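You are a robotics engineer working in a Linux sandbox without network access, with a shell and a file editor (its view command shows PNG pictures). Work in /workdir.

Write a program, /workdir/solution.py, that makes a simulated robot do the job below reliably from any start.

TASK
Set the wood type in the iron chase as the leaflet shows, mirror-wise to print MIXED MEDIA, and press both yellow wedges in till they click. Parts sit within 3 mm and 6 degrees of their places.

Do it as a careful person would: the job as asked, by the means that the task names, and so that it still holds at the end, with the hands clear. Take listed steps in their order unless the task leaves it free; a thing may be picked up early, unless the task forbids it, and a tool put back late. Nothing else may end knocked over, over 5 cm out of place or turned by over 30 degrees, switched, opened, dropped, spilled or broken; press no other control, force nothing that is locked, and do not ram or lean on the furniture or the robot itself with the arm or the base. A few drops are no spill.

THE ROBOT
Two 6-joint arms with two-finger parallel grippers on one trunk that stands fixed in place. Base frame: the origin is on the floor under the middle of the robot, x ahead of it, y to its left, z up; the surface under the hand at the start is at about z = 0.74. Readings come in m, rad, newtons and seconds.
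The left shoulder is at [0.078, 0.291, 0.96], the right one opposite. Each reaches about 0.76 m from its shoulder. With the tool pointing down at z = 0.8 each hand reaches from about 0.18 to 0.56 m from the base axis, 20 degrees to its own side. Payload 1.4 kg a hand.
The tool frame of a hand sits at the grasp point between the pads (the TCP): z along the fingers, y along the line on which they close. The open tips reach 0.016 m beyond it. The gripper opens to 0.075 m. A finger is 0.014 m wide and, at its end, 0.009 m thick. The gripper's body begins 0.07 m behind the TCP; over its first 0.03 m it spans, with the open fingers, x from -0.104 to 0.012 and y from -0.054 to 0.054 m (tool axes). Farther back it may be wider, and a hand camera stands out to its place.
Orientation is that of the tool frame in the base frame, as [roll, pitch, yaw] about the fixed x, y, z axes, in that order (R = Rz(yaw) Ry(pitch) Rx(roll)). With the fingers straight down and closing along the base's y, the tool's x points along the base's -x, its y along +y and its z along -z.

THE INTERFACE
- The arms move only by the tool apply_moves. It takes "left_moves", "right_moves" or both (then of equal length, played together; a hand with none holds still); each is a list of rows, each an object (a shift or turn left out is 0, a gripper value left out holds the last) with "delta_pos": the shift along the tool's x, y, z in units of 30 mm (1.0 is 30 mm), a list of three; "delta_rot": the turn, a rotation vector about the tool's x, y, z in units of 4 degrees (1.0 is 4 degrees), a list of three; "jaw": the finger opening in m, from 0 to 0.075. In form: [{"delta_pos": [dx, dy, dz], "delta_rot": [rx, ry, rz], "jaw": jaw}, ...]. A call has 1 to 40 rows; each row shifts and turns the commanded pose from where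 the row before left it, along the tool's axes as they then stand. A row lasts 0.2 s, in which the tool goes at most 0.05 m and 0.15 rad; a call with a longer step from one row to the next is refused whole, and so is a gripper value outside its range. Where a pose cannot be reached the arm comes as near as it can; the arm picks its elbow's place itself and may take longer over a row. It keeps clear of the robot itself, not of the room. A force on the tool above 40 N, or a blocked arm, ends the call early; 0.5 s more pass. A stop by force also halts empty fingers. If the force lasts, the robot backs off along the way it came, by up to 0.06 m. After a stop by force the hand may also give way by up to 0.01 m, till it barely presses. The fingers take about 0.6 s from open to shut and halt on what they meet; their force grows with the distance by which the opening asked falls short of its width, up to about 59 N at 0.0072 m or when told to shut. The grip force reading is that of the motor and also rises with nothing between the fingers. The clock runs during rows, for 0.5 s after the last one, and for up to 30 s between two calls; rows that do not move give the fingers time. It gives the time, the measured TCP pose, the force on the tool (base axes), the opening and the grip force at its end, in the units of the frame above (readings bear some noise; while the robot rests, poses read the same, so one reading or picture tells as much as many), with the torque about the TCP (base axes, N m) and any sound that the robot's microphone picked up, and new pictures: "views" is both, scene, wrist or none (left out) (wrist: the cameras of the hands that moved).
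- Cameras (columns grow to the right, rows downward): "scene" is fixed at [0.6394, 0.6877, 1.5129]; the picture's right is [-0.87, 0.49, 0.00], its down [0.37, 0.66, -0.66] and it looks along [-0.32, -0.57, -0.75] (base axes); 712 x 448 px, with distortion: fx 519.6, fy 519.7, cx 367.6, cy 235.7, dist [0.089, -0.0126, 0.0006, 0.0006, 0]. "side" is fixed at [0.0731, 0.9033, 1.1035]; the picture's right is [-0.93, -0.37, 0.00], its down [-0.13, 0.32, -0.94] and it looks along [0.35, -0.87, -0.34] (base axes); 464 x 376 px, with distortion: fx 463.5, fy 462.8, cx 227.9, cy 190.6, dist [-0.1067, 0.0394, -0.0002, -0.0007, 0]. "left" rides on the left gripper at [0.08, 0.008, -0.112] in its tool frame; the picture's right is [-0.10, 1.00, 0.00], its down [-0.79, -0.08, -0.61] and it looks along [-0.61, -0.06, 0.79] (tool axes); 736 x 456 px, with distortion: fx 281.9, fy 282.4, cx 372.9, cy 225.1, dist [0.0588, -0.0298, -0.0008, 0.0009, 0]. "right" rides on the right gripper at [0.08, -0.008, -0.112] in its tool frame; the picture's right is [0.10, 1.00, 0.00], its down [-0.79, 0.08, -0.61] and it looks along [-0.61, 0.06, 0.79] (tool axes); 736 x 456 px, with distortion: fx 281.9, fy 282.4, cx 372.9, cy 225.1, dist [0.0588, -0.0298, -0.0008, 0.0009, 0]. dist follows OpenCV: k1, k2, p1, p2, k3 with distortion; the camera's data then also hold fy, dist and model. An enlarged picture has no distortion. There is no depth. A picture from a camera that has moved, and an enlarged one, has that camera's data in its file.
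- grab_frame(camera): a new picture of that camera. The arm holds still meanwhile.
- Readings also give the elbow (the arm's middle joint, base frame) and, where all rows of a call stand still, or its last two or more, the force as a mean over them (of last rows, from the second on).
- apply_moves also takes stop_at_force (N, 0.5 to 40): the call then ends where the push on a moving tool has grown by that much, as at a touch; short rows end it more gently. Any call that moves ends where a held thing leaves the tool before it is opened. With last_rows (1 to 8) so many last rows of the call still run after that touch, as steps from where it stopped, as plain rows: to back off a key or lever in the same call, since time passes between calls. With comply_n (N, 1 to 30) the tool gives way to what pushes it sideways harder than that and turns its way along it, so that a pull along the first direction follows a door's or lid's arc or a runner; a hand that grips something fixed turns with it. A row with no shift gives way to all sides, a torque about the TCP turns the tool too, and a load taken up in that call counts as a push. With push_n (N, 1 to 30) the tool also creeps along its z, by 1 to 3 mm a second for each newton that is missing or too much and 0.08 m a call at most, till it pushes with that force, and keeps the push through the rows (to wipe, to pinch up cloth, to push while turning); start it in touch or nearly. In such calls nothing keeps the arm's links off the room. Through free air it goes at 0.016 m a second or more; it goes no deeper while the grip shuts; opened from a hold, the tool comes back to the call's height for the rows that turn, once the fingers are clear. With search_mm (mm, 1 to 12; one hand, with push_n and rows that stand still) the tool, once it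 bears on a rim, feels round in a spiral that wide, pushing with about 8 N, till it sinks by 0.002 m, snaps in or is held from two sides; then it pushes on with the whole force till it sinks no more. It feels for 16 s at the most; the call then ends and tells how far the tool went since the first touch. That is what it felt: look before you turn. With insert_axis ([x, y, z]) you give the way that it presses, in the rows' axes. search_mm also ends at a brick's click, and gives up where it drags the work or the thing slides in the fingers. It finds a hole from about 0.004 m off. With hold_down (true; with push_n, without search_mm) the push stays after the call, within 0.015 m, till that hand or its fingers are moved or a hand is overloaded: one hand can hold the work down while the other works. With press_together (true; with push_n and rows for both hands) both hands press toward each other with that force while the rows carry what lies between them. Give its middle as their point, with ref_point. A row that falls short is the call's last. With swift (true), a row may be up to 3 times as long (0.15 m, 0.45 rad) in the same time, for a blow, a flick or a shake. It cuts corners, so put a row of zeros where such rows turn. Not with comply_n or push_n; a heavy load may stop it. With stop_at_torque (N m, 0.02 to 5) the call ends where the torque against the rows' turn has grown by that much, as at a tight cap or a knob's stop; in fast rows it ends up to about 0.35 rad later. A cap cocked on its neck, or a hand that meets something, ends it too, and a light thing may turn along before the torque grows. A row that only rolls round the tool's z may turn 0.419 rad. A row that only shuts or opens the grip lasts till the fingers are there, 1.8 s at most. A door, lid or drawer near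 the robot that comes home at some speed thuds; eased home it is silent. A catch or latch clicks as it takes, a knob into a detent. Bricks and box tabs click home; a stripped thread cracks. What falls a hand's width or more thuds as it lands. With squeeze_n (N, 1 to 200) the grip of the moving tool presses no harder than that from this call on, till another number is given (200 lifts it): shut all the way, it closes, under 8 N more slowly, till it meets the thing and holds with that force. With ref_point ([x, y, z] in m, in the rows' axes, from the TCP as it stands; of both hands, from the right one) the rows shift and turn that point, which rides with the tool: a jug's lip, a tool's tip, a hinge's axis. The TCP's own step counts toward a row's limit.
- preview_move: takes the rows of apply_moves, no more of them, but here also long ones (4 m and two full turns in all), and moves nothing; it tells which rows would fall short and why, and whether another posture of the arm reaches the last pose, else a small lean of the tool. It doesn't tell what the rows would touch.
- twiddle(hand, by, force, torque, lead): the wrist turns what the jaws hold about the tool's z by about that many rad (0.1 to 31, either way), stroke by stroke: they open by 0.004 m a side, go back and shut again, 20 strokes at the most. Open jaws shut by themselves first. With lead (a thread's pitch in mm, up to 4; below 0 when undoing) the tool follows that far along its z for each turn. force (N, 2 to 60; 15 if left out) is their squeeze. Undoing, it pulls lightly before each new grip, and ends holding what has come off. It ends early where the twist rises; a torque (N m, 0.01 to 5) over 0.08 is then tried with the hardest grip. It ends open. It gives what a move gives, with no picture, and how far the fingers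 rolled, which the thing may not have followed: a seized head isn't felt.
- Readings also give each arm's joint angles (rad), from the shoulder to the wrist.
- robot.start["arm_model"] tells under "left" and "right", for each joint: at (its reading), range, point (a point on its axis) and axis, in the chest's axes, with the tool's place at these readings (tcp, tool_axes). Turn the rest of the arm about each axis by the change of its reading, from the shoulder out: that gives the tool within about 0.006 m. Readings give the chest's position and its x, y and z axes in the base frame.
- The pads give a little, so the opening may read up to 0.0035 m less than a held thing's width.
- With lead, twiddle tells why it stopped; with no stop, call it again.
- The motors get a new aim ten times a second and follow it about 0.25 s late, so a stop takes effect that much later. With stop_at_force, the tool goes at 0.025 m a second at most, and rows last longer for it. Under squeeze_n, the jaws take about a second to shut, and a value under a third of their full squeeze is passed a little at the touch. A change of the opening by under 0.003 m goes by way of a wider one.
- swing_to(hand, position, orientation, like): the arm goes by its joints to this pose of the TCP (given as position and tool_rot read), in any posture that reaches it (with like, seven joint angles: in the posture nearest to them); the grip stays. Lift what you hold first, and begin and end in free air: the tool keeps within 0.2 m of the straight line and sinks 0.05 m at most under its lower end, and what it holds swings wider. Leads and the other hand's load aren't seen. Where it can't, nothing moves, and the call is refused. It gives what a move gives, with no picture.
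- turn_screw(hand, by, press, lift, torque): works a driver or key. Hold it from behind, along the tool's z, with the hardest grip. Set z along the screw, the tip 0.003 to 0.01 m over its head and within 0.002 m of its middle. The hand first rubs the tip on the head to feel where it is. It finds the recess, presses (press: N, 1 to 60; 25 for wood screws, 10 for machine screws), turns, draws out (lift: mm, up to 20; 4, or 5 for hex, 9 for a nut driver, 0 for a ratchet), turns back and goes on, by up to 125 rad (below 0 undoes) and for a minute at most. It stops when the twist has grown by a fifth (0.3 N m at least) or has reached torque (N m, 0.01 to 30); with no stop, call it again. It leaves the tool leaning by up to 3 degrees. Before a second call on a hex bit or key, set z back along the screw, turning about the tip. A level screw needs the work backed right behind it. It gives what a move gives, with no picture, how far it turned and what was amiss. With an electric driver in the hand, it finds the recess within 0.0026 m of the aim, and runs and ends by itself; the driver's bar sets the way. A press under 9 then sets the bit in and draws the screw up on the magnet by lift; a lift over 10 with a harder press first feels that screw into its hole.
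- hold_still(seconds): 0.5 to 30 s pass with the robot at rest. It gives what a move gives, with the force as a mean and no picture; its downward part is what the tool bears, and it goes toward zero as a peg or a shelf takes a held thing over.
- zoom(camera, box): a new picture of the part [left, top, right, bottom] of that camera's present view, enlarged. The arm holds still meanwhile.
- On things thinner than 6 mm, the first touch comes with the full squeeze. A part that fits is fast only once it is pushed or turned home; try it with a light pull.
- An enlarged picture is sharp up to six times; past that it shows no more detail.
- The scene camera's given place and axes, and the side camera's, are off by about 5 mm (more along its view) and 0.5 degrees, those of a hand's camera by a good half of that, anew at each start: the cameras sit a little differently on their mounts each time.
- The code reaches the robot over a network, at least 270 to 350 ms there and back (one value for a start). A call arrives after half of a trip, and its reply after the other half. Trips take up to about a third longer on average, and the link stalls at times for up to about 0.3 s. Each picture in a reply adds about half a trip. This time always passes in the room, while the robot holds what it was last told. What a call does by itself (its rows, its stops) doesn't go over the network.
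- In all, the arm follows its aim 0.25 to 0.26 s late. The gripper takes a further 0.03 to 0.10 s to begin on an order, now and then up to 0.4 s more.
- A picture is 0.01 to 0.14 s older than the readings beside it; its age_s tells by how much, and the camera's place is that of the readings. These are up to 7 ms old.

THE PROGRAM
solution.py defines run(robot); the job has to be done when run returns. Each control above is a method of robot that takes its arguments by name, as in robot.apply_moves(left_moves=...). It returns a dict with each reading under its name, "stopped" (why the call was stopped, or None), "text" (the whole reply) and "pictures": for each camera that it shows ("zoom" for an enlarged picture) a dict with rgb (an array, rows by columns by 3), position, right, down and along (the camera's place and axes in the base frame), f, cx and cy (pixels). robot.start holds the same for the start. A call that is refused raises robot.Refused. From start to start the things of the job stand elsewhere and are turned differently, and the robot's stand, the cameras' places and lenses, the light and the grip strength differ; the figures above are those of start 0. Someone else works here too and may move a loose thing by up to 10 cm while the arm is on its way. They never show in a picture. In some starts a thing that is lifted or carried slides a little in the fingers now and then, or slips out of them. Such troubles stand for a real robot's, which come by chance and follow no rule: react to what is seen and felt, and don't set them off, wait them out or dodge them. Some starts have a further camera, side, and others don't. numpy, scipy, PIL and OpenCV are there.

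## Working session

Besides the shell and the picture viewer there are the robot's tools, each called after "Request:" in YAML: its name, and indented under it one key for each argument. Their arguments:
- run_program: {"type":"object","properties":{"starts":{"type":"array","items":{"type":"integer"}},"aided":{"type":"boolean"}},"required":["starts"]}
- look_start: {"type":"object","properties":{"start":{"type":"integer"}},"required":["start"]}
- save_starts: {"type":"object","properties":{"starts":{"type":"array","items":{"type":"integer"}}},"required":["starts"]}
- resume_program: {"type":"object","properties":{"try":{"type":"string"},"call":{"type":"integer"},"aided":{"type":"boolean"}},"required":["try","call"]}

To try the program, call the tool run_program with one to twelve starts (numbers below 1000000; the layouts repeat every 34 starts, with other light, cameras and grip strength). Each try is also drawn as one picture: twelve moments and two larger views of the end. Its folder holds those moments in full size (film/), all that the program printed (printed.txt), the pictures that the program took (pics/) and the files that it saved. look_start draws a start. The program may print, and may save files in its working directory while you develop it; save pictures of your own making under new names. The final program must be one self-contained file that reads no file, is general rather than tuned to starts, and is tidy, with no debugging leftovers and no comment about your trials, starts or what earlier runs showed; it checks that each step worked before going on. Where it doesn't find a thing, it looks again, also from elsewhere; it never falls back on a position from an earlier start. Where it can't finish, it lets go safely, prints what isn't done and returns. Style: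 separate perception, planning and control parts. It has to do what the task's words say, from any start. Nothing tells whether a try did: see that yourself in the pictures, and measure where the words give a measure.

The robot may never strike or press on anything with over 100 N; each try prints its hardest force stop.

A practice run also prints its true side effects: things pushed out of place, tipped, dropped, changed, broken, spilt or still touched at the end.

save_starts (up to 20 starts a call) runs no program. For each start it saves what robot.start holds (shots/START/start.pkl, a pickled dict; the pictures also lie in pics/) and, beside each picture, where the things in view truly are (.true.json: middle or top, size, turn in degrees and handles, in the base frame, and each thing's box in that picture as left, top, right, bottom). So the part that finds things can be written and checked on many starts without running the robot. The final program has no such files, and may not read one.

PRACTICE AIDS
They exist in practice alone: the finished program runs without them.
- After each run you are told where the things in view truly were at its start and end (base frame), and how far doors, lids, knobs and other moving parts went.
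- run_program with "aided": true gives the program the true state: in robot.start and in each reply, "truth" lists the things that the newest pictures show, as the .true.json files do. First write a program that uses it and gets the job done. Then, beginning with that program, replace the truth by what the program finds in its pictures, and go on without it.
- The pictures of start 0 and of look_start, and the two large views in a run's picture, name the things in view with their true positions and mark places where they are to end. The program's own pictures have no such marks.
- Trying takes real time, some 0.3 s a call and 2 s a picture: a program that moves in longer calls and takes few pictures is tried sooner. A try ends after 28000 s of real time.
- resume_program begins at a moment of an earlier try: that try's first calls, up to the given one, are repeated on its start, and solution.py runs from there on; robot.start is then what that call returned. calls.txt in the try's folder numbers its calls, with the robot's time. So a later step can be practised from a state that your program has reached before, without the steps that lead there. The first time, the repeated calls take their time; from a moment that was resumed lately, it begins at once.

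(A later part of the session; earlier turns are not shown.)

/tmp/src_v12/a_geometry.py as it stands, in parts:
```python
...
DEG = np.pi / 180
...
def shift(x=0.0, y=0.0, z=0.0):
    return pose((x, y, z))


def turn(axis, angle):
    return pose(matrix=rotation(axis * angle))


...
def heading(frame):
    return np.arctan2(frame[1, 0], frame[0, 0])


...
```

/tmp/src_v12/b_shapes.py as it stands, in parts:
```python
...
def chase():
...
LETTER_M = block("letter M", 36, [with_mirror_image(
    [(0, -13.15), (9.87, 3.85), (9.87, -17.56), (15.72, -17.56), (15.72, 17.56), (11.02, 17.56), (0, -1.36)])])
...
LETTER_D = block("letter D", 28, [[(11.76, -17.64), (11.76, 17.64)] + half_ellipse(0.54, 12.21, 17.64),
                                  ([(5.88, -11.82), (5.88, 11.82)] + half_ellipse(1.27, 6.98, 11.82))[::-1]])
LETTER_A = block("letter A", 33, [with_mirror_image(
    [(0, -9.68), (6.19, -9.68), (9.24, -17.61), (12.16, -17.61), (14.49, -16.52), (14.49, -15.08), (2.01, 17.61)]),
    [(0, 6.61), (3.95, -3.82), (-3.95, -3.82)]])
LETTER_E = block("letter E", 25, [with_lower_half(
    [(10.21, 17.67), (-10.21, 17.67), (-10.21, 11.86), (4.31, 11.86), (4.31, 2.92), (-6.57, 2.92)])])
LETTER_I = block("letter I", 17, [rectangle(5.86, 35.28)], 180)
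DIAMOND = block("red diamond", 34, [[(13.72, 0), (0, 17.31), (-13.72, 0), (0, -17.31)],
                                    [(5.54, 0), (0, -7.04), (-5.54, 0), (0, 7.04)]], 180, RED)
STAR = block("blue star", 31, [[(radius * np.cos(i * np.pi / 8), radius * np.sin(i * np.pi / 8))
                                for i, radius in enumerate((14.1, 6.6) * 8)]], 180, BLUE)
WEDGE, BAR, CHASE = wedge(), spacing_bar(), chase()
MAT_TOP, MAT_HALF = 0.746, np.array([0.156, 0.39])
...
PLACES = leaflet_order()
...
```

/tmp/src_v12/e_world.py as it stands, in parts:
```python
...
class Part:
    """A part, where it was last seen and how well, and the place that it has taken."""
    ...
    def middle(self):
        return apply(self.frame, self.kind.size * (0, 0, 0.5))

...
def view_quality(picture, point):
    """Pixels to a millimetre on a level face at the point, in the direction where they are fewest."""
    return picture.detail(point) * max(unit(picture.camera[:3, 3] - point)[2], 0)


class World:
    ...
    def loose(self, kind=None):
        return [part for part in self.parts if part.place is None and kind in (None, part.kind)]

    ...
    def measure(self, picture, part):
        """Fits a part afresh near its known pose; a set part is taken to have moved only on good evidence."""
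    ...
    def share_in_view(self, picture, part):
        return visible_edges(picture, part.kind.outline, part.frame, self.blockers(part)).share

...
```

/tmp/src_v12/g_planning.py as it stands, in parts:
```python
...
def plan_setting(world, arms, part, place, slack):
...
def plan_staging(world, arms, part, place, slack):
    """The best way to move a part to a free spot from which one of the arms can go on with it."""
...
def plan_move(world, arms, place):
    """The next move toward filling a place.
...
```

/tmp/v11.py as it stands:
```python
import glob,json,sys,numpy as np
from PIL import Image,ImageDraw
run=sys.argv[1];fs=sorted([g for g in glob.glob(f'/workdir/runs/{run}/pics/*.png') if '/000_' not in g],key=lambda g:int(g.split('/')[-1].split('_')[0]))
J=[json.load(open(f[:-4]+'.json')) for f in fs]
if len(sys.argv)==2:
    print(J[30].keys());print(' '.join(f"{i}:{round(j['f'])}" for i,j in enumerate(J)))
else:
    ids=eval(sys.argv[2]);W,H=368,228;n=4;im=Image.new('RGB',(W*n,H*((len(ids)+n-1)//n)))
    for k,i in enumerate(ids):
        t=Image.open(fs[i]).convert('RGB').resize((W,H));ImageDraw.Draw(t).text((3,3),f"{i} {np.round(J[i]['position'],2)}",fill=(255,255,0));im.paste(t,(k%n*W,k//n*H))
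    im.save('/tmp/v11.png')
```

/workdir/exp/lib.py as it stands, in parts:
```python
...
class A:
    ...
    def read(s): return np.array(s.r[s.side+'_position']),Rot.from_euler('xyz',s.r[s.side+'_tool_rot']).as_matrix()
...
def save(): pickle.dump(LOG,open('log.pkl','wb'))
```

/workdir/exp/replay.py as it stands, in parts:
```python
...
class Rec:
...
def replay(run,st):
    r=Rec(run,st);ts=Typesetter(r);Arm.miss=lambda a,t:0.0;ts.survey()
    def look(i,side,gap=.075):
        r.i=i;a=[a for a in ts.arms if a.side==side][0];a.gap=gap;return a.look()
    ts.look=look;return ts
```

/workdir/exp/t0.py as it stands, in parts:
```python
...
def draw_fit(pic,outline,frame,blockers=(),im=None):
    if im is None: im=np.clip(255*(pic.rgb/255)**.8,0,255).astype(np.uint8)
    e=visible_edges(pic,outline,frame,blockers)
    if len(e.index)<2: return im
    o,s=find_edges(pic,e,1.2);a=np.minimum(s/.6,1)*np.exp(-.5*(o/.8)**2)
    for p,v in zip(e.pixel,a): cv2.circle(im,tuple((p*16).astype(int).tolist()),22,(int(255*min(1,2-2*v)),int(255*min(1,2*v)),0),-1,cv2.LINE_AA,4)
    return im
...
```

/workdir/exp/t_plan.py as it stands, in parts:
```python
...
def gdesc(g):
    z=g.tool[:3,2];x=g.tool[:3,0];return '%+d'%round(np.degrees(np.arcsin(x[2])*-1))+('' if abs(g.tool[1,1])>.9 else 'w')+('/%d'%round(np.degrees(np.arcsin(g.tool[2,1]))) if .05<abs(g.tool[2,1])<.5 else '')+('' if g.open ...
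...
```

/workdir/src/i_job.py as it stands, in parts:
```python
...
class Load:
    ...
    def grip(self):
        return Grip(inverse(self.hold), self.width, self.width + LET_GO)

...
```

```bash
cd /workdir && python3 /tmp/v11.py 057_start2985; ls exp; cat build.py exp/dev.py exp/dry.py
```

```text
dict_keys(['position', 'right', 'down', 'along', 'f', 'cx', 'cy', 'age_s'])
0:282 1:532 2:541 3:282 4:532 5:541 6:282 7:532 8:541 9:282 10:532 11:541 12:352 13:352 14:460 15:460 16:460 17:460 18:460 19:460 20:460 21:460 22:460 23:460 24:460 25:460 26:460 27:460 28:460 29:460 30:460 31:460 32:460 33:460 34:460 35:460 36:460 37:460 38:460 39:460 40:460 41:460 42:460 43:460 44:460 45:460 46:460 47:460 48:460 49:460 50:460 51:460 52:460 53:460 54:460 55:460 56:460 57:460 58:460 59:460 60:460 61:460 62:460 63:460 64:460 65:460 66:460 67:460 68:460 69:460 70:460 71:460 72:460 73:460 74:460 75:460 76:460 77:460 78:460 79:460 80:460 81:460 82:460 83:460 84:460 85:460 86:460 87:460 88:460 89:460 90:460 91:460 92:460 93:460 94:460 95:460 96:460 97:460 98:460 99:460 100:460 101:460 102:460 103:460 104:460 105:460 106:460
an.py
arm1.py
cal.py
cal_blocks.py
cal_chase.py
cal_chase2.py
cal_fing.py
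cal_fing2.py
chase_fits.pkl
check.py
dev.py
drop.py
dry.py
errmodel.py
hang.py
hang2.py
kin.py
lg.sh
lib.py
mirror.py
mk_press.py
mock.py
mont.py
mounts.pkl
moved.py
rec.py
replay.py
show.py
slides.py
sub.py
t0.py
t_plan.py
x1.py
x_press.py
import sys,glob
mods=sorted(glob.glob('/workdir/src/*.py'))
text=''.join(open(m).read() for m in mods)
for extra in sys.argv[1:]: text+='\n\n'+open(extra).read()
open('/workdir/solution.py','w').write(text)
compile(text,'solution.py','exec');print(len(text.splitlines()),'lines')
# ---- development logging (not part of the final program) ----
import pickle, time, traceback, functools
np.set_printoptions(precision=1, suppress=True, linewidth=200)
_U = np.r_[[1e3] * 3, [1 / DEG] * 3]
_S = dict(t=0, call=0, truth=[], depth=0, ts=None, shots=[])
_F = open('log.txt', 'w')
def log(*a):
    print('#%d' % _S['call'], ' '.join(' '.join(map(str, a)).split()).replace('[ ', '[') if 'Traceback' not in str(a[0]) else a[0], file=_F, flush=True)
def _fmt(f): 
    return '(%.1f %.1f %.1f | %.1f %.1f y%.1f)' % (*f[:3, 3] * 1e3, np.arcsin(f[2, 1]) / DEG, -np.arcsin(f[2, 0]) / DEG, heading(f) / DEG)
def _true_in_chase(kind, est):
    T = _S['truth']; C = [t for t in T if t['name'] == 'iron chase'] or _S.get('lastC')
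    if not C: return ''
    _S['lastC'] = C
    Cf = shift(*C[0]['centre']) @ turn(Z, C[0]['yaw'] * DEG) @ shift(z=-.008); best = None
    for t in T:
        if kind.name.lower() in t['name']:
            h = kind.size[2] + (.002 if 'block' in t['name'] else 0)
            f = inverse(Cf) @ shift(*t['centre']) @ turn(Z, t['yaw'] * DEG) @ shift(z=-h / 2)
            d = np.linalg.norm(f[:3, 3] - est[:3, 3])
            if best is None or d < best[0]: best = (d, f, t)
    return '' if best is None else 'TRUE(%.1f %.1f %.1f | tilt %d y%.0f)' % (*best[1][:3, 3] * 1e3, best[2]['tilt'], heading(best[1]) / DEG)
def _part(part):
    w = _S['ts'].world; e = inverse(w.chase) @ part.frame
    return part.kind.name + ' inchase' + _fmt(e) + ' ' + _true_in_chase(part.kind, e)
class _Robot:
    def __init__(s, r): s.r = r; s.start = r.start; s.Refused = r.Refused; _S['truth'] = r.start.get('truth', [])
    def __getattr__(s, n):
        def f(**k):
            r = getattr(s.r, n)(**k); _S['call'] += 1; _S['t'] = r.get('time_s', _S['t'])
            if r.get('truth') and r.get('pictures'):
                T = r['truth']; _S['truth'] = T['things'] if isinstance(T, dict) else T
            if n == 'apply_moves':
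                side = 'left' if 'left_moves' in k else 'right'
                extra = [l for l in r['text'].splitlines() if not l.startswith(('time_s', 'left_', 'right_', 'chest', 'truth')) and 'joints allow' not in l]
                log('. move', side[0], len(k[side + '_moves']), 'gap %.1f' % (r[side + '_finger_gap'] * 1e3), 'F', r[side + '_contact_force'], r['stopped'] or '', ' / '.join(extra)[:260])
            return r
        return f
def _wrap(cls, name, before=None, after=None):
    orig = getattr(cls, name) if cls else globals()[name]
    @functools.wraps(orig)
    def f(*a, **k):
        if before: log(name, before(*a, **k)); _S['depth'] += 1
        try: r = orig(*a, **k)
        except (Setback, Stuck) as e:
            if not hasattr(e, 'logged'): log('!!', type(e).__name__, e); e.logged = 1
            raise
        finally:
            if before: _S['depth'] -= 1
        if after:
            t = after(r, *a, **k)
            if t: log(name, '->', t)
        return r
    setattr(cls, name, f) if cls else globals().__setitem__(name, f)
def _gd(p):
    if p is None: return 'None'
    g = p.grip; x = g.tool[:3, 0]
    return '%s %s cost %.1f pitch %+d tool(x%s y%s) open %.0f %s %s' % (p.part.kind.name, p.arm.side, p.cost, round(np.degrees(-np.arcsin(x[2]))), g.tool[:3, 0], g.tool[:3, 1], g.opening * 1e3, _fmt(p.part.frame), 'DIRECT' if p.spot is None else 'to ' + _fmt(p.spot))
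def _shot(r, arm, *a, **k):
    w = _S['ts'].world
    _S['shots'].append(dict(call=_S['call'], side=arm.side, tool=arm.tool(), camera=r.camera.copy(), gap=arm.gap, truth=_S['truth'], chase=w and w.chase.copy(),
        parts=w and [(p.kind.name, p.frame.copy(), p.quality, p.place and PLACES.index(p.place)) for p in w.parts]))
    pickle.dump(dict(shots=_S['shots'], table=w and {k: v for k, v in w.table.__dict__.items() if k != 'green'}), open('shots.pkl', 'wb'))
_wrap(None, 'plan_move', after=lambda r, *a: _gd(r))
_wrap(None, 'fit_held', after=lambda r, pic, kind, tool, hold, *a: 'score %.2f share %.2f change %s' % (r.score, r.share, to_twist(inverse(hold) @ inverse(tool) @ r.frame) * _U))
_wrap(None, 'calibrate', after=lambda r, s: '%d sightings %s %s %s' % (len(s), r[0]['left'] / DEG, r[0]['right'] / DEG, _fmt(r[1])))
_wrap(None, 'route', after=lambda r, *a: 'vias %d' % (len(r) - 1) if len(r) > 1 else '')
_wrap(Arm, 'look', after=_shot)
_wrap(Arm, 'settle', after=lambda r, arm, tool, *a, **k: '%s' % (difference(arm.tool(), tool) * _U))
_wrap(World, 'measure', after=lambda r, w, pic, part: '%s%s score %.2f share %.2f change %s' % ('SET ' * bool(part.place), part.kind.name, r.score, r.share, to_twist(inverse(part.frame) @ r.frame) * _U))
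_wrap(World, 'fit_chase', after=lambda r, *a, **k: 'score %.2f share %.2f' % (r.score, r.share))
_wrap(None, 'identify', after=lambda r, *a: '%s %.2f %.2f %s' % (r[0] and r[0].name, r[1].score, r[1].share, _fmt(r[1].frame)) if r[1].score > .6 else '')
_wrap(World, 'admit', after=lambda r, w, pic, kind, fit, *a: '%s score %.2f share %.2f %s %s' % (kind and kind.name, fit.score, fit.share, _fmt(fit.frame), 'ADDED') if w.parts and w.parts[-1].frame is fit.frame else '')
_o_send = Arm.send; _S['sends'] = []
def _send(arm, aims, jaw=None):
    import sys
    rec = dict(call=_S['call'] + 1, side=arm.side, before=arm.read_joints(), aim0=solve(arm.side, arm.aim)[0], aims=solve(arm.side, np.array(aims))[0], state=arm.play.state.copy(),
               touching=sys._getframe(1).f_locals.get('touching'), by=sys._getframe(2).f_code.co_name, loaded=bool(_S['ts'].load))
    r = _o_send(arm, aims, jaw); _S['sends'].append(dict(rec, after=arm.read_joints(), done=r, t=_S['t'])); pickle.dump(_S['sends'], open('sends.pkl', 'wb')); return r
Arm.send = _send
_o_tc = World.track_chase
def _tc(w, pic, held=None):
    c = w.chase; r = _o_tc(w, pic, held); log('track_chase', r, to_twist(inverse(c) @ w.chase) * _U, _part(held) if held else ''); return r
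World.track_chase = _tc
for _n in ('survey', 'search', 'shunt', 'push_bar', 'let_go', 'put_down', 'line_up', 'press', 'proofread', 'unload'): _wrap(Typesetter, _n, before=lambda *a, **k: '')
_wrap(Typesetter, 'look_at', before=lambda s, p, *a: p * 1e3)
_wrap(Typesetter, 'take', before=lambda s, p: p.part.kind.name)
_wrap(Typesetter, 'advance', before=lambda s, p: '==== %d %s cpu %.0f' % (PLACES.index(p), p.kind.name, time.process_time()))
_wrap(Typesetter, 'set_in', before=lambda s, e, *a: _fmt(e.place.frame) + ' MIRROR' * e.near_edge_leads)
_wrap(Typesetter, 'inspect', after=lambda r, s, arm, part: '%s place %s' % (_part(part), part.place and part.place.frame[:2, 3] * 1e3))
_wrap(World, 'forget', after=lambda r, w, part: _part(part))
_wrap(None, 'identify_fallen', after=lambda r, pic, pt, kind, *a: '%s %.2f %.2f %s z%s' % (kind.name, r.score, r.share, _fmt(r.frame), r.frame[:3, 2]) if r.score > .55 else '')
_o_rt = World.review_type
def _rt(w, pic):
    before = {p: p.place for p in w.parts}; _o_rt(w, pic)
    for p in w.parts:
        if before.get(p) is not p.place: log('PLACE', p.place and PLACES.index(p.place), _part(p))
World.review_type = _rt
_o_init = Typesetter.__init__
def _init(s, robot): _S['ts'] = s; _o_init(s, robot)
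Typesetter.__init__ = _init
_o_run = run
_o_survey = Typesetter.survey
def _survey(s):
    _o_survey(s)
    if _S.get('resumed'): s.proofread()
Typesetter.survey = _survey
def run(robot):
    robot = _Robot(robot)
    if 'left' not in robot.start.get('pictures', {}):
        _S['resumed'] = True; robot.start = dict(robot.start, pictures={s: robot.grab_frame(camera=s)['pictures'][s] for s in SIDES})
    try: _o_run(robot)
    except Exception:
        log(traceback.format_exc()); print('CRASH', traceback.format_exc()[-300:])
    log('END cpu %.0f' % time.process_time())
# dry run of the control flow: ideal kinematics, perception stubbed by the believed state
exec(open('/workdir/exp/t_plan.py').read().split("if __name__")[0])
class Dry:
    Refused=RuntimeError
    def __init__(s,st):
        s.start=start(st);s.state=dict(s.start);s.rows=0;s.calls=0;s.pics=0
        s.T={d:pose(s.start[d+'_position'],Rotation.from_euler('xyz',s.start[d+'_tool_rot']).as_matrix()) for d in SIDES}
    def apply_moves(s,**k):
        s.calls+=1;s.state['text']='';s.state['heard']='snap' if s.state.get('left_finger_gap')==0 or s.state.get('right_finger_gap')==0 else None
        for d in SIDES:
            for r in k.get(d+'_moves',[]):
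                s.rows+=1;s.T[d]=s.T[d]@from_twist(np.r_[np.array(r['delta_pos'])*.03,np.array(r['delta_rot'])*4*DEG])
                if 'jaw' in r:
                    j=r['jaw'];s.state[d+'_finger_gap']=j+.008 if 0<j<s.state[d+'_finger_gap'] and len(k[d+'_moves'])==3 else j
            s.state[d+'_position']=s.T[d][:3,3];s.state[d+'_tool_rot']=Rotation.from_matrix(s.T[d][:3,:3]).as_euler('xyz')
        return dict(s.state)
def _look(a,box=None): a.robot.pics+=1;return 1
Arm.look=_look
World.review=lambda w,p,parts:list(parts);World.scan=lambda w,p:None;World.track_chase=lambda w,p,h=None:True
World.recognise=lambda w,p,q:True;World.is_seated=lambda w,*p:True;World.review_type=lambda w,p:None;World.observe=lambda w,p:None
World.share_in_view=lambda w,p,q:1;World.measure=lambda w,p,q:Fit(q.frame,1,1);World.review_around=lambda w,p,q:None
def fit_held(p,k,tool,hold,b): return Fit(tool@hold,1,1)
for st in map(int,sys.argv[1:]):
    R=Dry(st);t=time.time()
    def sv(s):
        s.world=true_world(st)
        for a in s.arms: a.follow([survey_pose(a.side,0)])
        for p in lookouts(s.world.table,s.last_seen):
            if s.look_at(p) is None: print('no view',p*1e3)
    Typesetter.survey=sv;run(R);print(st,'rows',R.rows,'calls',R.calls,'pics',R.pics,'cpu %.0f'%(time.time()-t))
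```

```bash
cd /workdir && python3 /tmp/v11.py 057_start2985 "list(range(0,12))+list(range(84,100))"; cat exp/replay.py exp/lib.py | head -120
```

```text
# replays the survey of a plain run on its recorded pictures; then ts.look(i, gap) gives calibrated pictures
exec(open('/workdir/exp/t0.py').read())
class Rec:
    class Refused(Exception): pass
    def __init__(s,run,st):
        s.fs=sorted([g for g in glob.glob(f'/workdir/runs/{run}/pics/*.png') if '/000_' not in g],key=lambda g:int(g.split('/')[-1].split('_')[0]));s.i=0
        s.start=pickle.load(open(f'/workdir/shots/{st}/start.pkl','rb'));s.state={k:v for k,v in s.start.items() if k!='pictures'};s.state.update(stopped=None,text='')
        s.aim={d:pose(s.start[d+'_position'],Rotation.from_euler('xyz',s.start[d+'_tool_rot']).as_matrix()) for d in SIDES}
    def load(s,i):
        J=json.load(open(s.fs[i][:-4]+'.json'));J['rgb']=np.array(Image.open(s.fs[i]).convert('RGB'));return J
    def grab_frame(s,camera): s.i+=1;return dict(pictures={camera:s.load(s.i-1)})
    def zoom(s,camera,box): s.i+=1;return dict(pictures={'zoom':s.load(s.i-1)})
    def apply_moves(s,**k):
        (n,rows),=k.items();d=n.split('_')[0]
        for r in rows: s.aim[d]=s.aim[d]@from_twist(np.r_[np.array(r['delta_pos'])*.03,np.array(r['delta_rot'])*4*DEG])
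        s.state[d+'_position']=s.aim[d][:3,3];s.state[d+'_tool_rot']=Rotation.from_matrix(s.aim[d][:3,:3]).as_euler('xyz');return s.state
def replay(run,st):
    r=Rec(run,st);ts=Typesetter(r);Arm.miss=lambda a,t:0.0;ts.survey()
    def look(i,side,gap=.075):
        r.i=i;a=[a for a in ts.arms if a.side==side][0];a.gap=gap;return a.look()
    ts.look=look;return ts
import numpy as np, pickle
from scipy.spatial.transform import Rotation as Rot
def rv(v): return Rot.from_rotvec(v).as_matrix()
def Rz(d): return rv([0,0,np.radians(d)])
def Ry(d): return rv([0,np.radians(d),0])
DOWN=np.diag([-1,1,-1.])
def rows_to(p0,R0,p1,R1,step=0.03,ang=0.1,n=None):
    v=Rot.from_matrix(R0.T@R1).as_rotvec()
    n=n or int(max(1,np.ceil(np.linalg.norm(p1-p0)/step),np.ceil(np.linalg.norm(v)/ang)))
    rows=[];R=R0
    for i in range(n):
        rows.append({"delta_pos":[float(x) for x in R.T@(p1-p0)/n/0.03],"delta_rot":[float(x) for x in v/n/np.radians(4)]})
        R=R@rv(v/n)
    return rows
LOG=[]
class A:
    def __init__(s,robot,side):
        s.robot=robot;s.side=side;s.r=robot.start
        s.p,s.R=s.read()
    def read(s): return np.array(s.r[s.side+'_position']),Rot.from_euler('xyz',s.r[s.side+'_tool_rot']).as_matrix()
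    def go(s,p,R=None,jaw=None,tag='',n=None,step=0.03,still=0,**kw):
        p=np.array(p,float);R=s.R if R is None else R
        rows=rows_to(s.p,s.R,p,R,n=n,step=step)+[{} for _ in range(still)]
        if jaw is not None: rows[0]['jaw']=jaw
        s.r=s.robot.apply_moves(**{s.side+'_moves':rows},**kw)
        s.p,s.R=p,R
        s.log(tag)
        return s.r
    def log(s,tag): LOG.append(dict(tag=tag,side=s.side,p=s.p.copy(),R=s.R.copy(),r=s.r))
    def hold(s,t,tag='hold'):
        s.r=s.robot.hold_still(seconds=t);s.log(tag)
    def pic(s,box=None,tag='pic'):
        z=s.robot.grab_frame(camera=s.side) if box is None else s.robot.zoom(camera=s.side,box=box)
        LOG.append(dict(tag=tag,side=s.side,p=s.p.copy(),R=s.R.copy(),r=s.r,pic=list(z['pictures'].values())[0],truth=z.get('truth')))
def save(): pickle.dump(LOG,open('log.pkl','wb'))
```

View /tmp/v11.png

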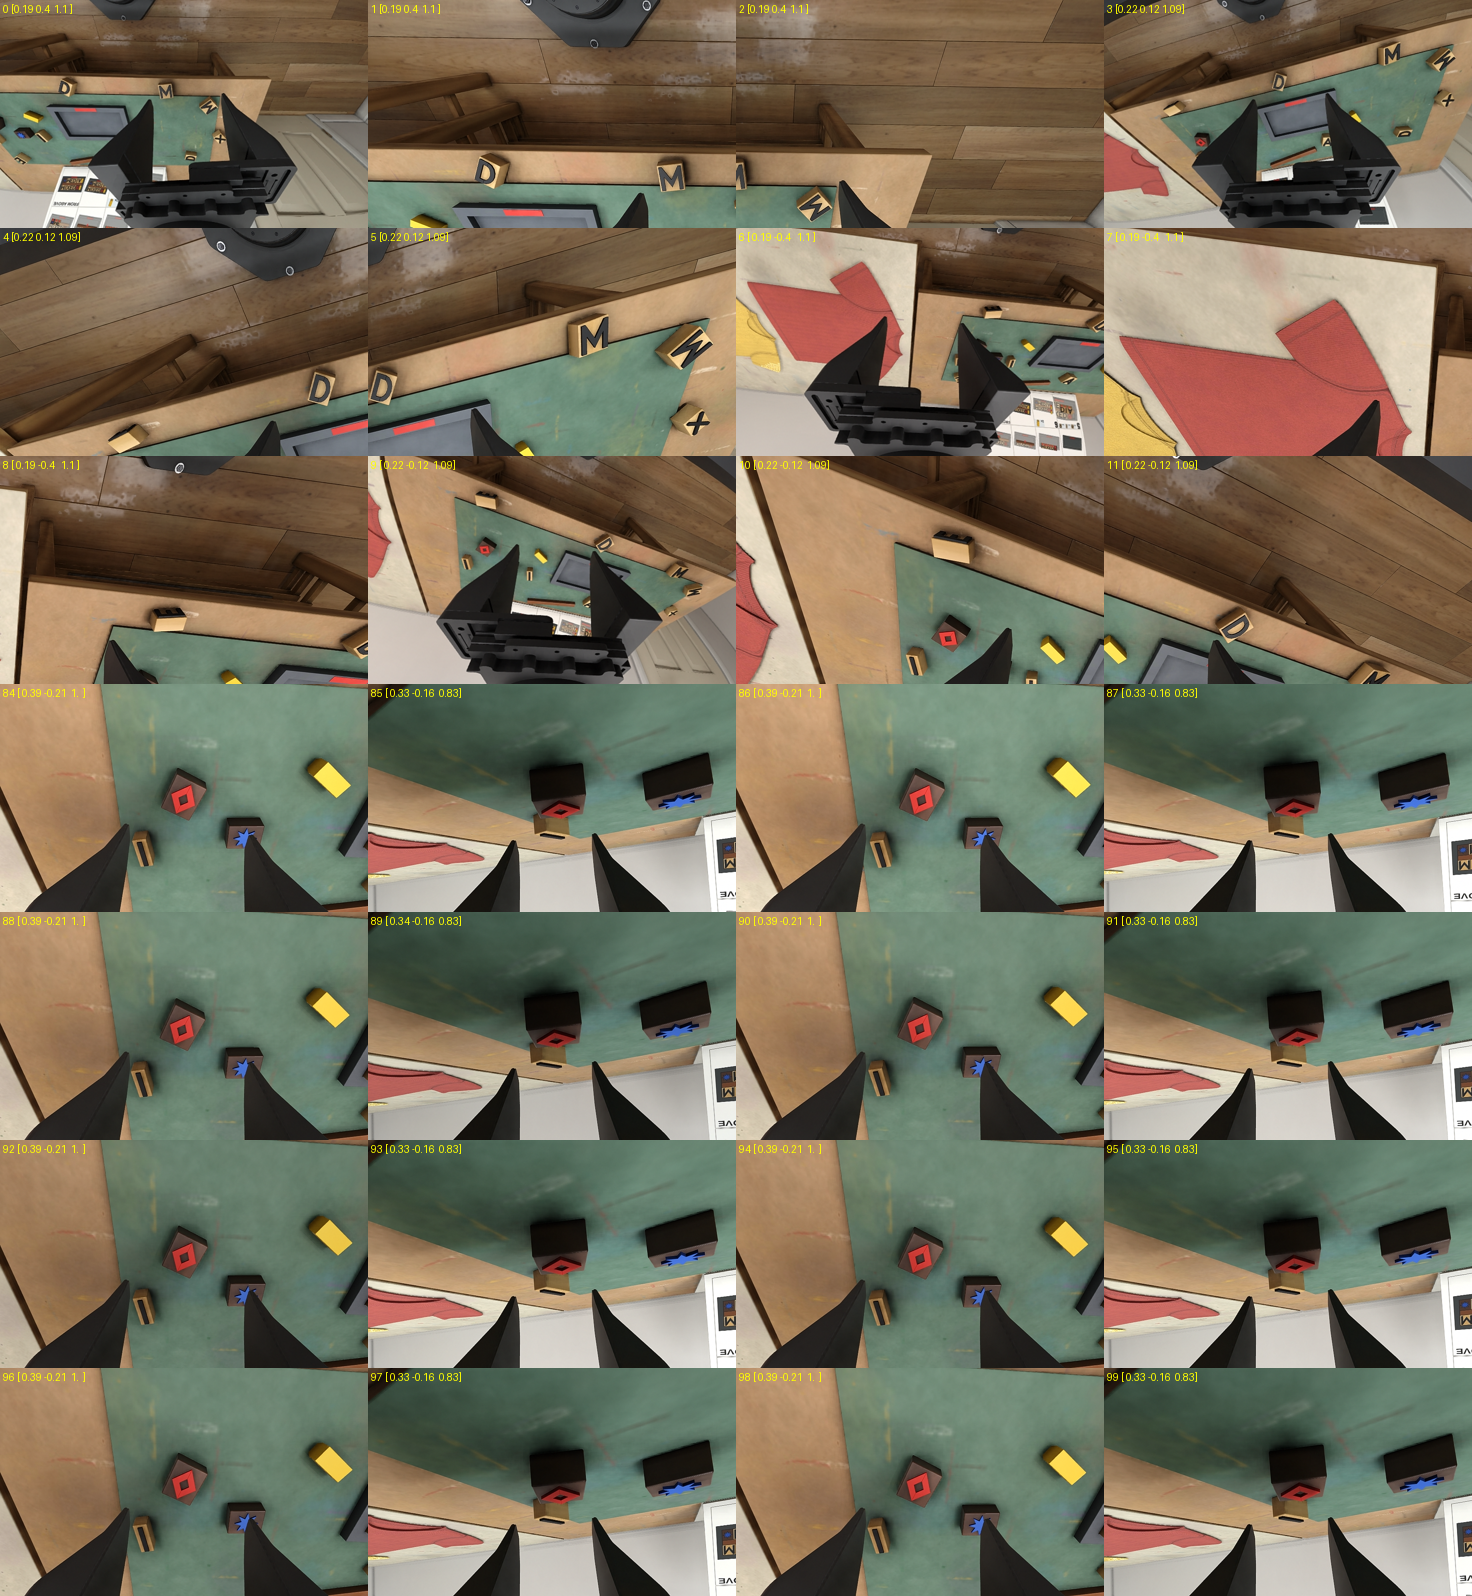

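Request:
save_starts:
  starts: [2985]

```text
shots/2985: start.pkl, pics/000_scene.true.json, pics/000_right.true.json, pics/000_left.true.json, pics/000_side.true.json
```

```bash
cd /workdir && cat exp/t0.py exp/t_plan.py exp/sub.py exp/show.py
```

```text
import glob,pickle,sys,time
sys.path.insert(0,'/workdir');from truth import things,start
for m in sorted(glob.glob('/workdir/src/*.py')): exec(open(m).read())
exec(open('/workdir/exp/mont.py').read())
np.set_printoptions(precision=1,suppress=True,linewidth=200)
U=np.r_[[1e3]*3,[1/DEG]*3]
def kind_of(name):
    for k in SMALL_KINDS+(BAR,CHASE):
        if k.name.lower() in name: return k
def true_frame(t):
    k=kind_of(t['name']);h=k.size[2]+(.002 if 'block' in t['name'] else 0)
    return shift(*t['centre'])@turn(Z,t['yaw']*DEG)@shift(z=-h/2)
def true_things(st): return [(kind_of(t['name']),true_frame(t),t) for t in things(st) if kind_of(t['name'])]
def draw(pic,items,s=1,im=None):
    if im is None: im=cv2.resize(np.clip(255*(pic.rgb/255)**.8,0,255).astype(np.uint8),None,fx=s,fy=s,interpolation=cv2.INTER_CUBIC)
    for o,f,*c in items:
        for p in visible_edges(pic,o,f).pixel: cv2.circle(im,tuple((((p+.5)*s-.5)*16).astype(int).tolist()),12,c[0] if c else (0,255,0),-1,cv2.LINE_AA,4)
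    return im
def mkpic(data,side,joints,gap,mount,offsets):
    p=Picture(data);T=forward(side,joints+offsets);p.camera=T@mount;p.hide([apply(T,h) for h in hand_hulls(gap)]);return p
def load_rec(st,use=(0,1,3,4)):
    R=pickle.load(open(f'/workdir/runs/011_start{st}/rec.pkl','rb'));s=R['start'];off,F=pickle.load(open('/tmp/cal.pkl','rb'))[st]
    M={side:find_mount(s['pictures'][side],side,s[side+'_finger_gap']).frame for side in SIDES}
    P=[[mkpic(d,v['side'],v['joints'],v['gap'],M[v['side']],off[v['side']]) for d in v['pics']] for v in R['views']]
    TH=true_things(st);C=[f for k,f,_ in TH if k is CHASE][0];G=F@inverse(C)
    return P,Table([P[i][0] for i in use]),F,[(k,G@f,t) for k,f,t in TH]
import json
from PIL import Image
KINDS={k.name:k for k in SMALL_KINDS+(BAR,)}
class Run:
    def __init__(s,name):
        s.dir=glob.glob(f'/workdir/runs/{name}')[0];D=pickle.load(open(s.dir+'/shots.pkl','rb'));s.shots={d['call']:d for d in D['shots']}
        s.table=Table.__new__(Table);s.table.__dict__.update(D['table'] or {})
        if 'stand' in s.table.__dict__: s.table.leaflet=s.table.__dict__.pop('stand')[0]
    def pic(s,call):
        d=s.shots[call];f=sorted([g for g in glob.glob(f'{s.dir}/pics/*.png') if '/000_' not in g],key=lambda g:int(g.split('/')[-1].split('_')[0]))[list(s.shots).index(call)-len(s.shots)];J=json.load(open(f[:-4]+'.json'));J['rgb']=np.array(Image.open(f).convert('RGB'))
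        p=Picture(J);p.camera=d['camera'];p.hide([apply(d['tool'],h) for h in hand_hulls(d["gap"])]+[PLATFORM_TOP]);return p
    def world(s,call):
        d=s.shots[call];W=World(s.table,d['chase']);W.parts=[Part(KINDS[n],f,q,None if pl is None else PLACES[pl]) for n,f,q,pl in d['parts']];return W
def draw_fit(pic,outline,frame,blockers=(),im=None):
    if im is None: im=np.clip(255*(pic.rgb/255)**.8,0,255).astype(np.uint8)
    e=visible_edges(pic,outline,frame,blockers)
    if len(e.index)<2: return im
    o,s=find_edges(pic,e,1.2);a=np.minimum(s/.6,1)*np.exp(-.5*(o/.8)**2)
    for p,v in zip(e.pixel,a): cv2.circle(im,tuple((p*16).astype(int).tolist()),22,(int(255*min(1,2-2*v)),int(255*min(1,2*v)),0),-1,cv2.LINE_AA,4)
    return im
def blockers_at(R,c):
    d=R.shots[c];W=R.world(c);bl=[q.box(-.7*MM) for q in W.parts if q.place]
    if .01<d['gap']<.041:
        prev=[k for k in R.shots if k<c][-1];q=min(W.loose(),key=lambda q:np.linalg.norm(q.middle()-apply(R.shots[prev]['tool'],FINGERTIP)))
        bl.append(q.kind.box(d['tool']@inverse(R.shots[prev]['tool'])@q.frame,-.7*MM))
    return bl
exec(open('/workdir/exp/t0.py').read())
ARMS=[Linkage(s,np.zeros(6)) for s in SIDES]
def true_world(st):
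    TH=true_things(st);C=[f for k,f,_ in TH if k is CHASE][0];pts=np.array([f[:2,3] for k,f,_ in TH])
    T=Table.__new__(Table);T.half=np.array([.158,.39])
    known={0:(.44,.05),3:(.382,0),7:(.49,.10),8:(.39,.10),9:(.39,-.05),14:(.44,0),16:(.49,0)}
    on=[f[:2,3] for k,f,t in TH if t['centre'][2]>.7575]
    c=known.get(st,(max(max(p[0] for p in on)-.14,min(p[0] for p in on)+.14) if st else 0,(pts[:,1].max()+pts[:,1].min())/2))
    T.mat=shift(*c,MAT_TOP);T.leaflet=T.mat@shift(.158+.008)@turn(Y,-LEAFLET_SLOPE)
    W=World(T,C);W.parts=[Part(k,f,1) for k,f,_ in TH if k is not CHASE];return W
def gdesc(g):
    z=g.tool[:3,2];x=g.tool[:3,0];return '%+d'%round(np.degrees(np.arcsin(x[2])*-1))+('' if abs(g.tool[1,1])>.9 else 'w')+('/%d'%round(np.degrees(np.arcsin(g.tool[2,1]))) if .05<abs(g.tool[2,1])<.5 else '')+('' if g.opening-g.width>.012 else 'n')
if __name__=='__main__':
  for st in map(int,sys.argv[1:]):
    W=true_world(st);out=[];t=time.time();n=0
    for place in PLACES:
        for k in range(4):
            p=plan_move(W,ARMS,place)
            if p is None:
                part=[q for q in W.parts if q.kind is place.kind and not q.place][0];out.append(f'NONE({place.kind.name} {part.frame[:2,3]*1e3} {heading(part.frame)/DEG:.0f})');part.place=place;part.frame=W.chase@place.frame;break
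            n+=1;out.append(('~' if p.spot is not None else '')+place.kind.name.split()[1][0]+p.arm.side[0]+gdesc(p.grip)+('*' if p.entry and p.entry.near_edge_leads else '')+(f'[{p.cost:.1f}]' if p.cost>2.5 else ''))
            if p.spot is None: p.part.place=place;p.part.frame=W.chase@place.frame@p.entry.flip;break
            p.part.frame=p.spot
    print(st,n,'%.0fs'%(time.time()-t),' '.join(out),flush=True)
def sub(p,*pairs):
    p='/workdir/'+(p if '/' in p else 'src/'+p);s=open(p).read()
    for a,b in zip(pairs[::2],pairs[1::2]):
        assert s.count(a)==1,(p,a,s.count(a));s=s.replace(a,b)
    open(p,'w').write(s)
def cut(p,a,b,new):
    p='/workdir/'+(p if '/' in p else 'src/'+p);s=open(p).read();assert s.count(a)==1,(a,s.count(a));i=s.index(a);j=s.index(b,i+1) if b else len(s)
    open(p,'w').write(s[:i]+new+s[j:])
exec(open('/workdir/exp/t0.py').read())
R=Run('014_start9');ims=[];cs=(404,408,410,451);R3=Run('014_start3')
def show(p,kind,f,bl=()):
    q=p.project(apply(f,[0,0,.012]));im=np.clip(255*(p.rgb/255)**.8,0,255).astype(np.uint8);r=90;x0,y0=int(q[0]-r),int(q[1]-r);o=crop(im,q[0],q[1],r=r,s=2,grid=1000)
    e=visible_edges(p,kind.outline,f,bl);of,s=find_edges(p,e,1.2);a=np.minimum(s/.6,1)*np.exp(-.5*(of/.8)**2)
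    for u,v in zip(e.pixel,a): cv2.circle(o,tuple((((u-(x0,y0))*2+.5)*16).astype(int).tolist()),22,(int(255*min(1,2-2*v)),0,int(255*min(1,2*v))),-1,cv2.LINE_AA,4)
    return o
if __name__=='__main__':
  for c in cs:
    p=R.pic(c);W=R.world(c);d=R.shots[c];prev=[k for k in R.shots if k<c][-1];q=min([q for q in W.loose() if q.kind is WEDGE],key=lambda q:np.linalg.norm(q.middle()-apply(R.shots[prev]['tool'],FINGERTIP)))
    f=q.frame if c==404 else d['tool']@inverse(R.shots[prev]['tool'])@raised(q.frame,0 if c==410 else -.016*0)
    if c in(408,451): f=d['tool']@inverse(raised(R.shots[prev]['tool'],-.016))@q.frame
    fit=refit(p,WEDGE,f,6*MM,stiffness(4,3));print(c,fit.score,to_twist(inverse(f)@fit.frame)*U);ims.append(show(p,WEDGE,fit.frame))
  for r,c,k in((R,167,DIAMOND),(R,212,STAR),(R3,129,DIAMOND),(R3,177,STAR)):
    p=r.pic(c);W=r.world(c);W.track_chase(p);q=[q for q in W.parts if q.kind is k][0];fit=W.measure(p,q);print(c,fit.score,(inverse(W.chase)@fit.frame)[:3,3]*1e3);ims.append(show(p,k,fit.frame,W.blockers(q)))
  grid(ims,'/workdir/pics/a.png',4)
```

```bash
cd /workdir && export OMP_NUM_THREADS=1 OPENBLAS_NUM_THREADS=1 && cat > /tmp/r1.py <<'EOF'
exec(open('/workdir/exp/replay.py').read())
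exec(open('/workdir/exp/t_plan.py').read().split("ARMS=")[1].split("if __name__")[0].join(["ARMS=",""]))
ts=replay('057_start2985',2985);W=ts.world
print('offsets',[a.offsets/DEG for a in ts.arms],'mat',W.table.mat[:2,3]*1e3,heading(W.table.mat)/DEG,'leaf',W.table.leaflet[:3,3]*1e3,'chase',W.chase[:3,3]*1e3)
end=[(LETTER_E,.595,.167,100),(LETTER_D,.628,.411,-11),(DIAMOND,.48,-.215,-114),(STAR,.523,-.142,3),(LETTER_M,.406,.456,-138),(LETTER_I,.552,-.261,-79),(LETTER_A,.591,.072,77),(BAR,.657,.036,103),(WEDGE,.523,.26,-64),(WEDGE,.454,-.07,148)]
W.parts=[Part(k,shift(x,y,MAT_TOP)@turn(Z,a*DEG),1) for k,x,y,a in end]+[Part(p.kind,W.chase@p.frame,1,p) for p in PLACES[:5]]
d=W.loose(DIAMOND)[0]
p=ts.look(84,'right');f=W.measure(p,d);print('from above',f.score,f.share,f.frame[:3,3]*1e3);d.frame=f.frame
p=ts.look(85,'left',.056);f=W.measure(p,d);print('flat',f.score,f.share,f.frame[:3,3]*1e3,view_quality(p,d.middle()),W.share_in_view(p,d))
im=draw_fit(p,DIAMOND.outline,f.frame);im2=draw_fit(p,DIAMOND.outline,d.frame)
Image.fromarray(np.hstack([im,im2])).save('/tmp/a.png')
for slack in (0,.5,1):
    a=plan_setting(W,ts.arms,d,PLACES[5],slack);b=plan_staging(W,ts.arms,d,PLACES[5],slack)
    print(slack,'direct',a.cost,a.arm.side,gdesc(a.grip),'staged',b.cost,b.arm and (b.arm.side,gdesc(b.grip),b.spot[:2,3]*1e3))
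for i in range(14):
    p=plan_move(W,ts.arms,PLACES[5]);print(i,p.part.kind.name,round(p.cost,2),p.arm.side,gdesc(p.grip),None if p.spot is None else p.spot[:2,3]*1e3)
    W.failed_grips[DIAMOND].append((p.grip.tool,.3))
EOF
time python3 /tmp/r1.py
```

```text
offsets [array([ 2.9,  0.9, -1. ,  4. ,  1.4,  1.2]), array([ 2.4,  1. , -2.1, -2.1, -0.5,  5.6])] mat [532.5 122.5] 2.5 leaf [700. 135. 746.] chase [477.4 120.2 745.1]
from above 0.8785624329499468 1.0 [ 492.3 -199.9  741.6]
flat 0.2624316774725473 1.0 [ 509.2 -200.1  743.7] 1.1715175252076782 1.0
0 direct inf left -35n staged 3.778597323022265 ('left', '+50w', array([478.9, 295.3]))
0.5 direct inf left -35n staged 3.5698072844169686 ('left', '+50w', array([478.9, 295.3]))
1 direct inf left -35n staged 3.3886446158373635 ('left', '+50w', array([478.9, 295.3]))
0 red diamond 4.98 left +50w [478.9 295.3]
1 red diamond 5.28 left +50w [478.9 295.3]
2 red diamond 5.58 left +50w [478.9 295.3]
3 red diamond 5.88 left +50w [478.9 295.3]
4 red diamond 6.18 left +50w [478.9 295.3]
5 red diamond 6.48 left +50w [478.9 295.3]
6 red diamond 6.78 left +50w [478.9 295.3]
7 red diamond 7.08 left +50w [478.9 295.3]
8 red diamond 7.38 left +50w [478.9 295.3]
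9 red diamond 7.68 left +50w [478.9 295.3]
10 red diamond 7.98 left +50w [478.9 295.3]
11 red diamond 8.28 left +50w [478.9 295.3]
12 red diamond 8.58 left +50w [478.9 295.3]
13 red diamond 8.88 left +50w [478.9 295.3]
real	0m49.406s
user	0m48.940s
sys	0m0.328s
```

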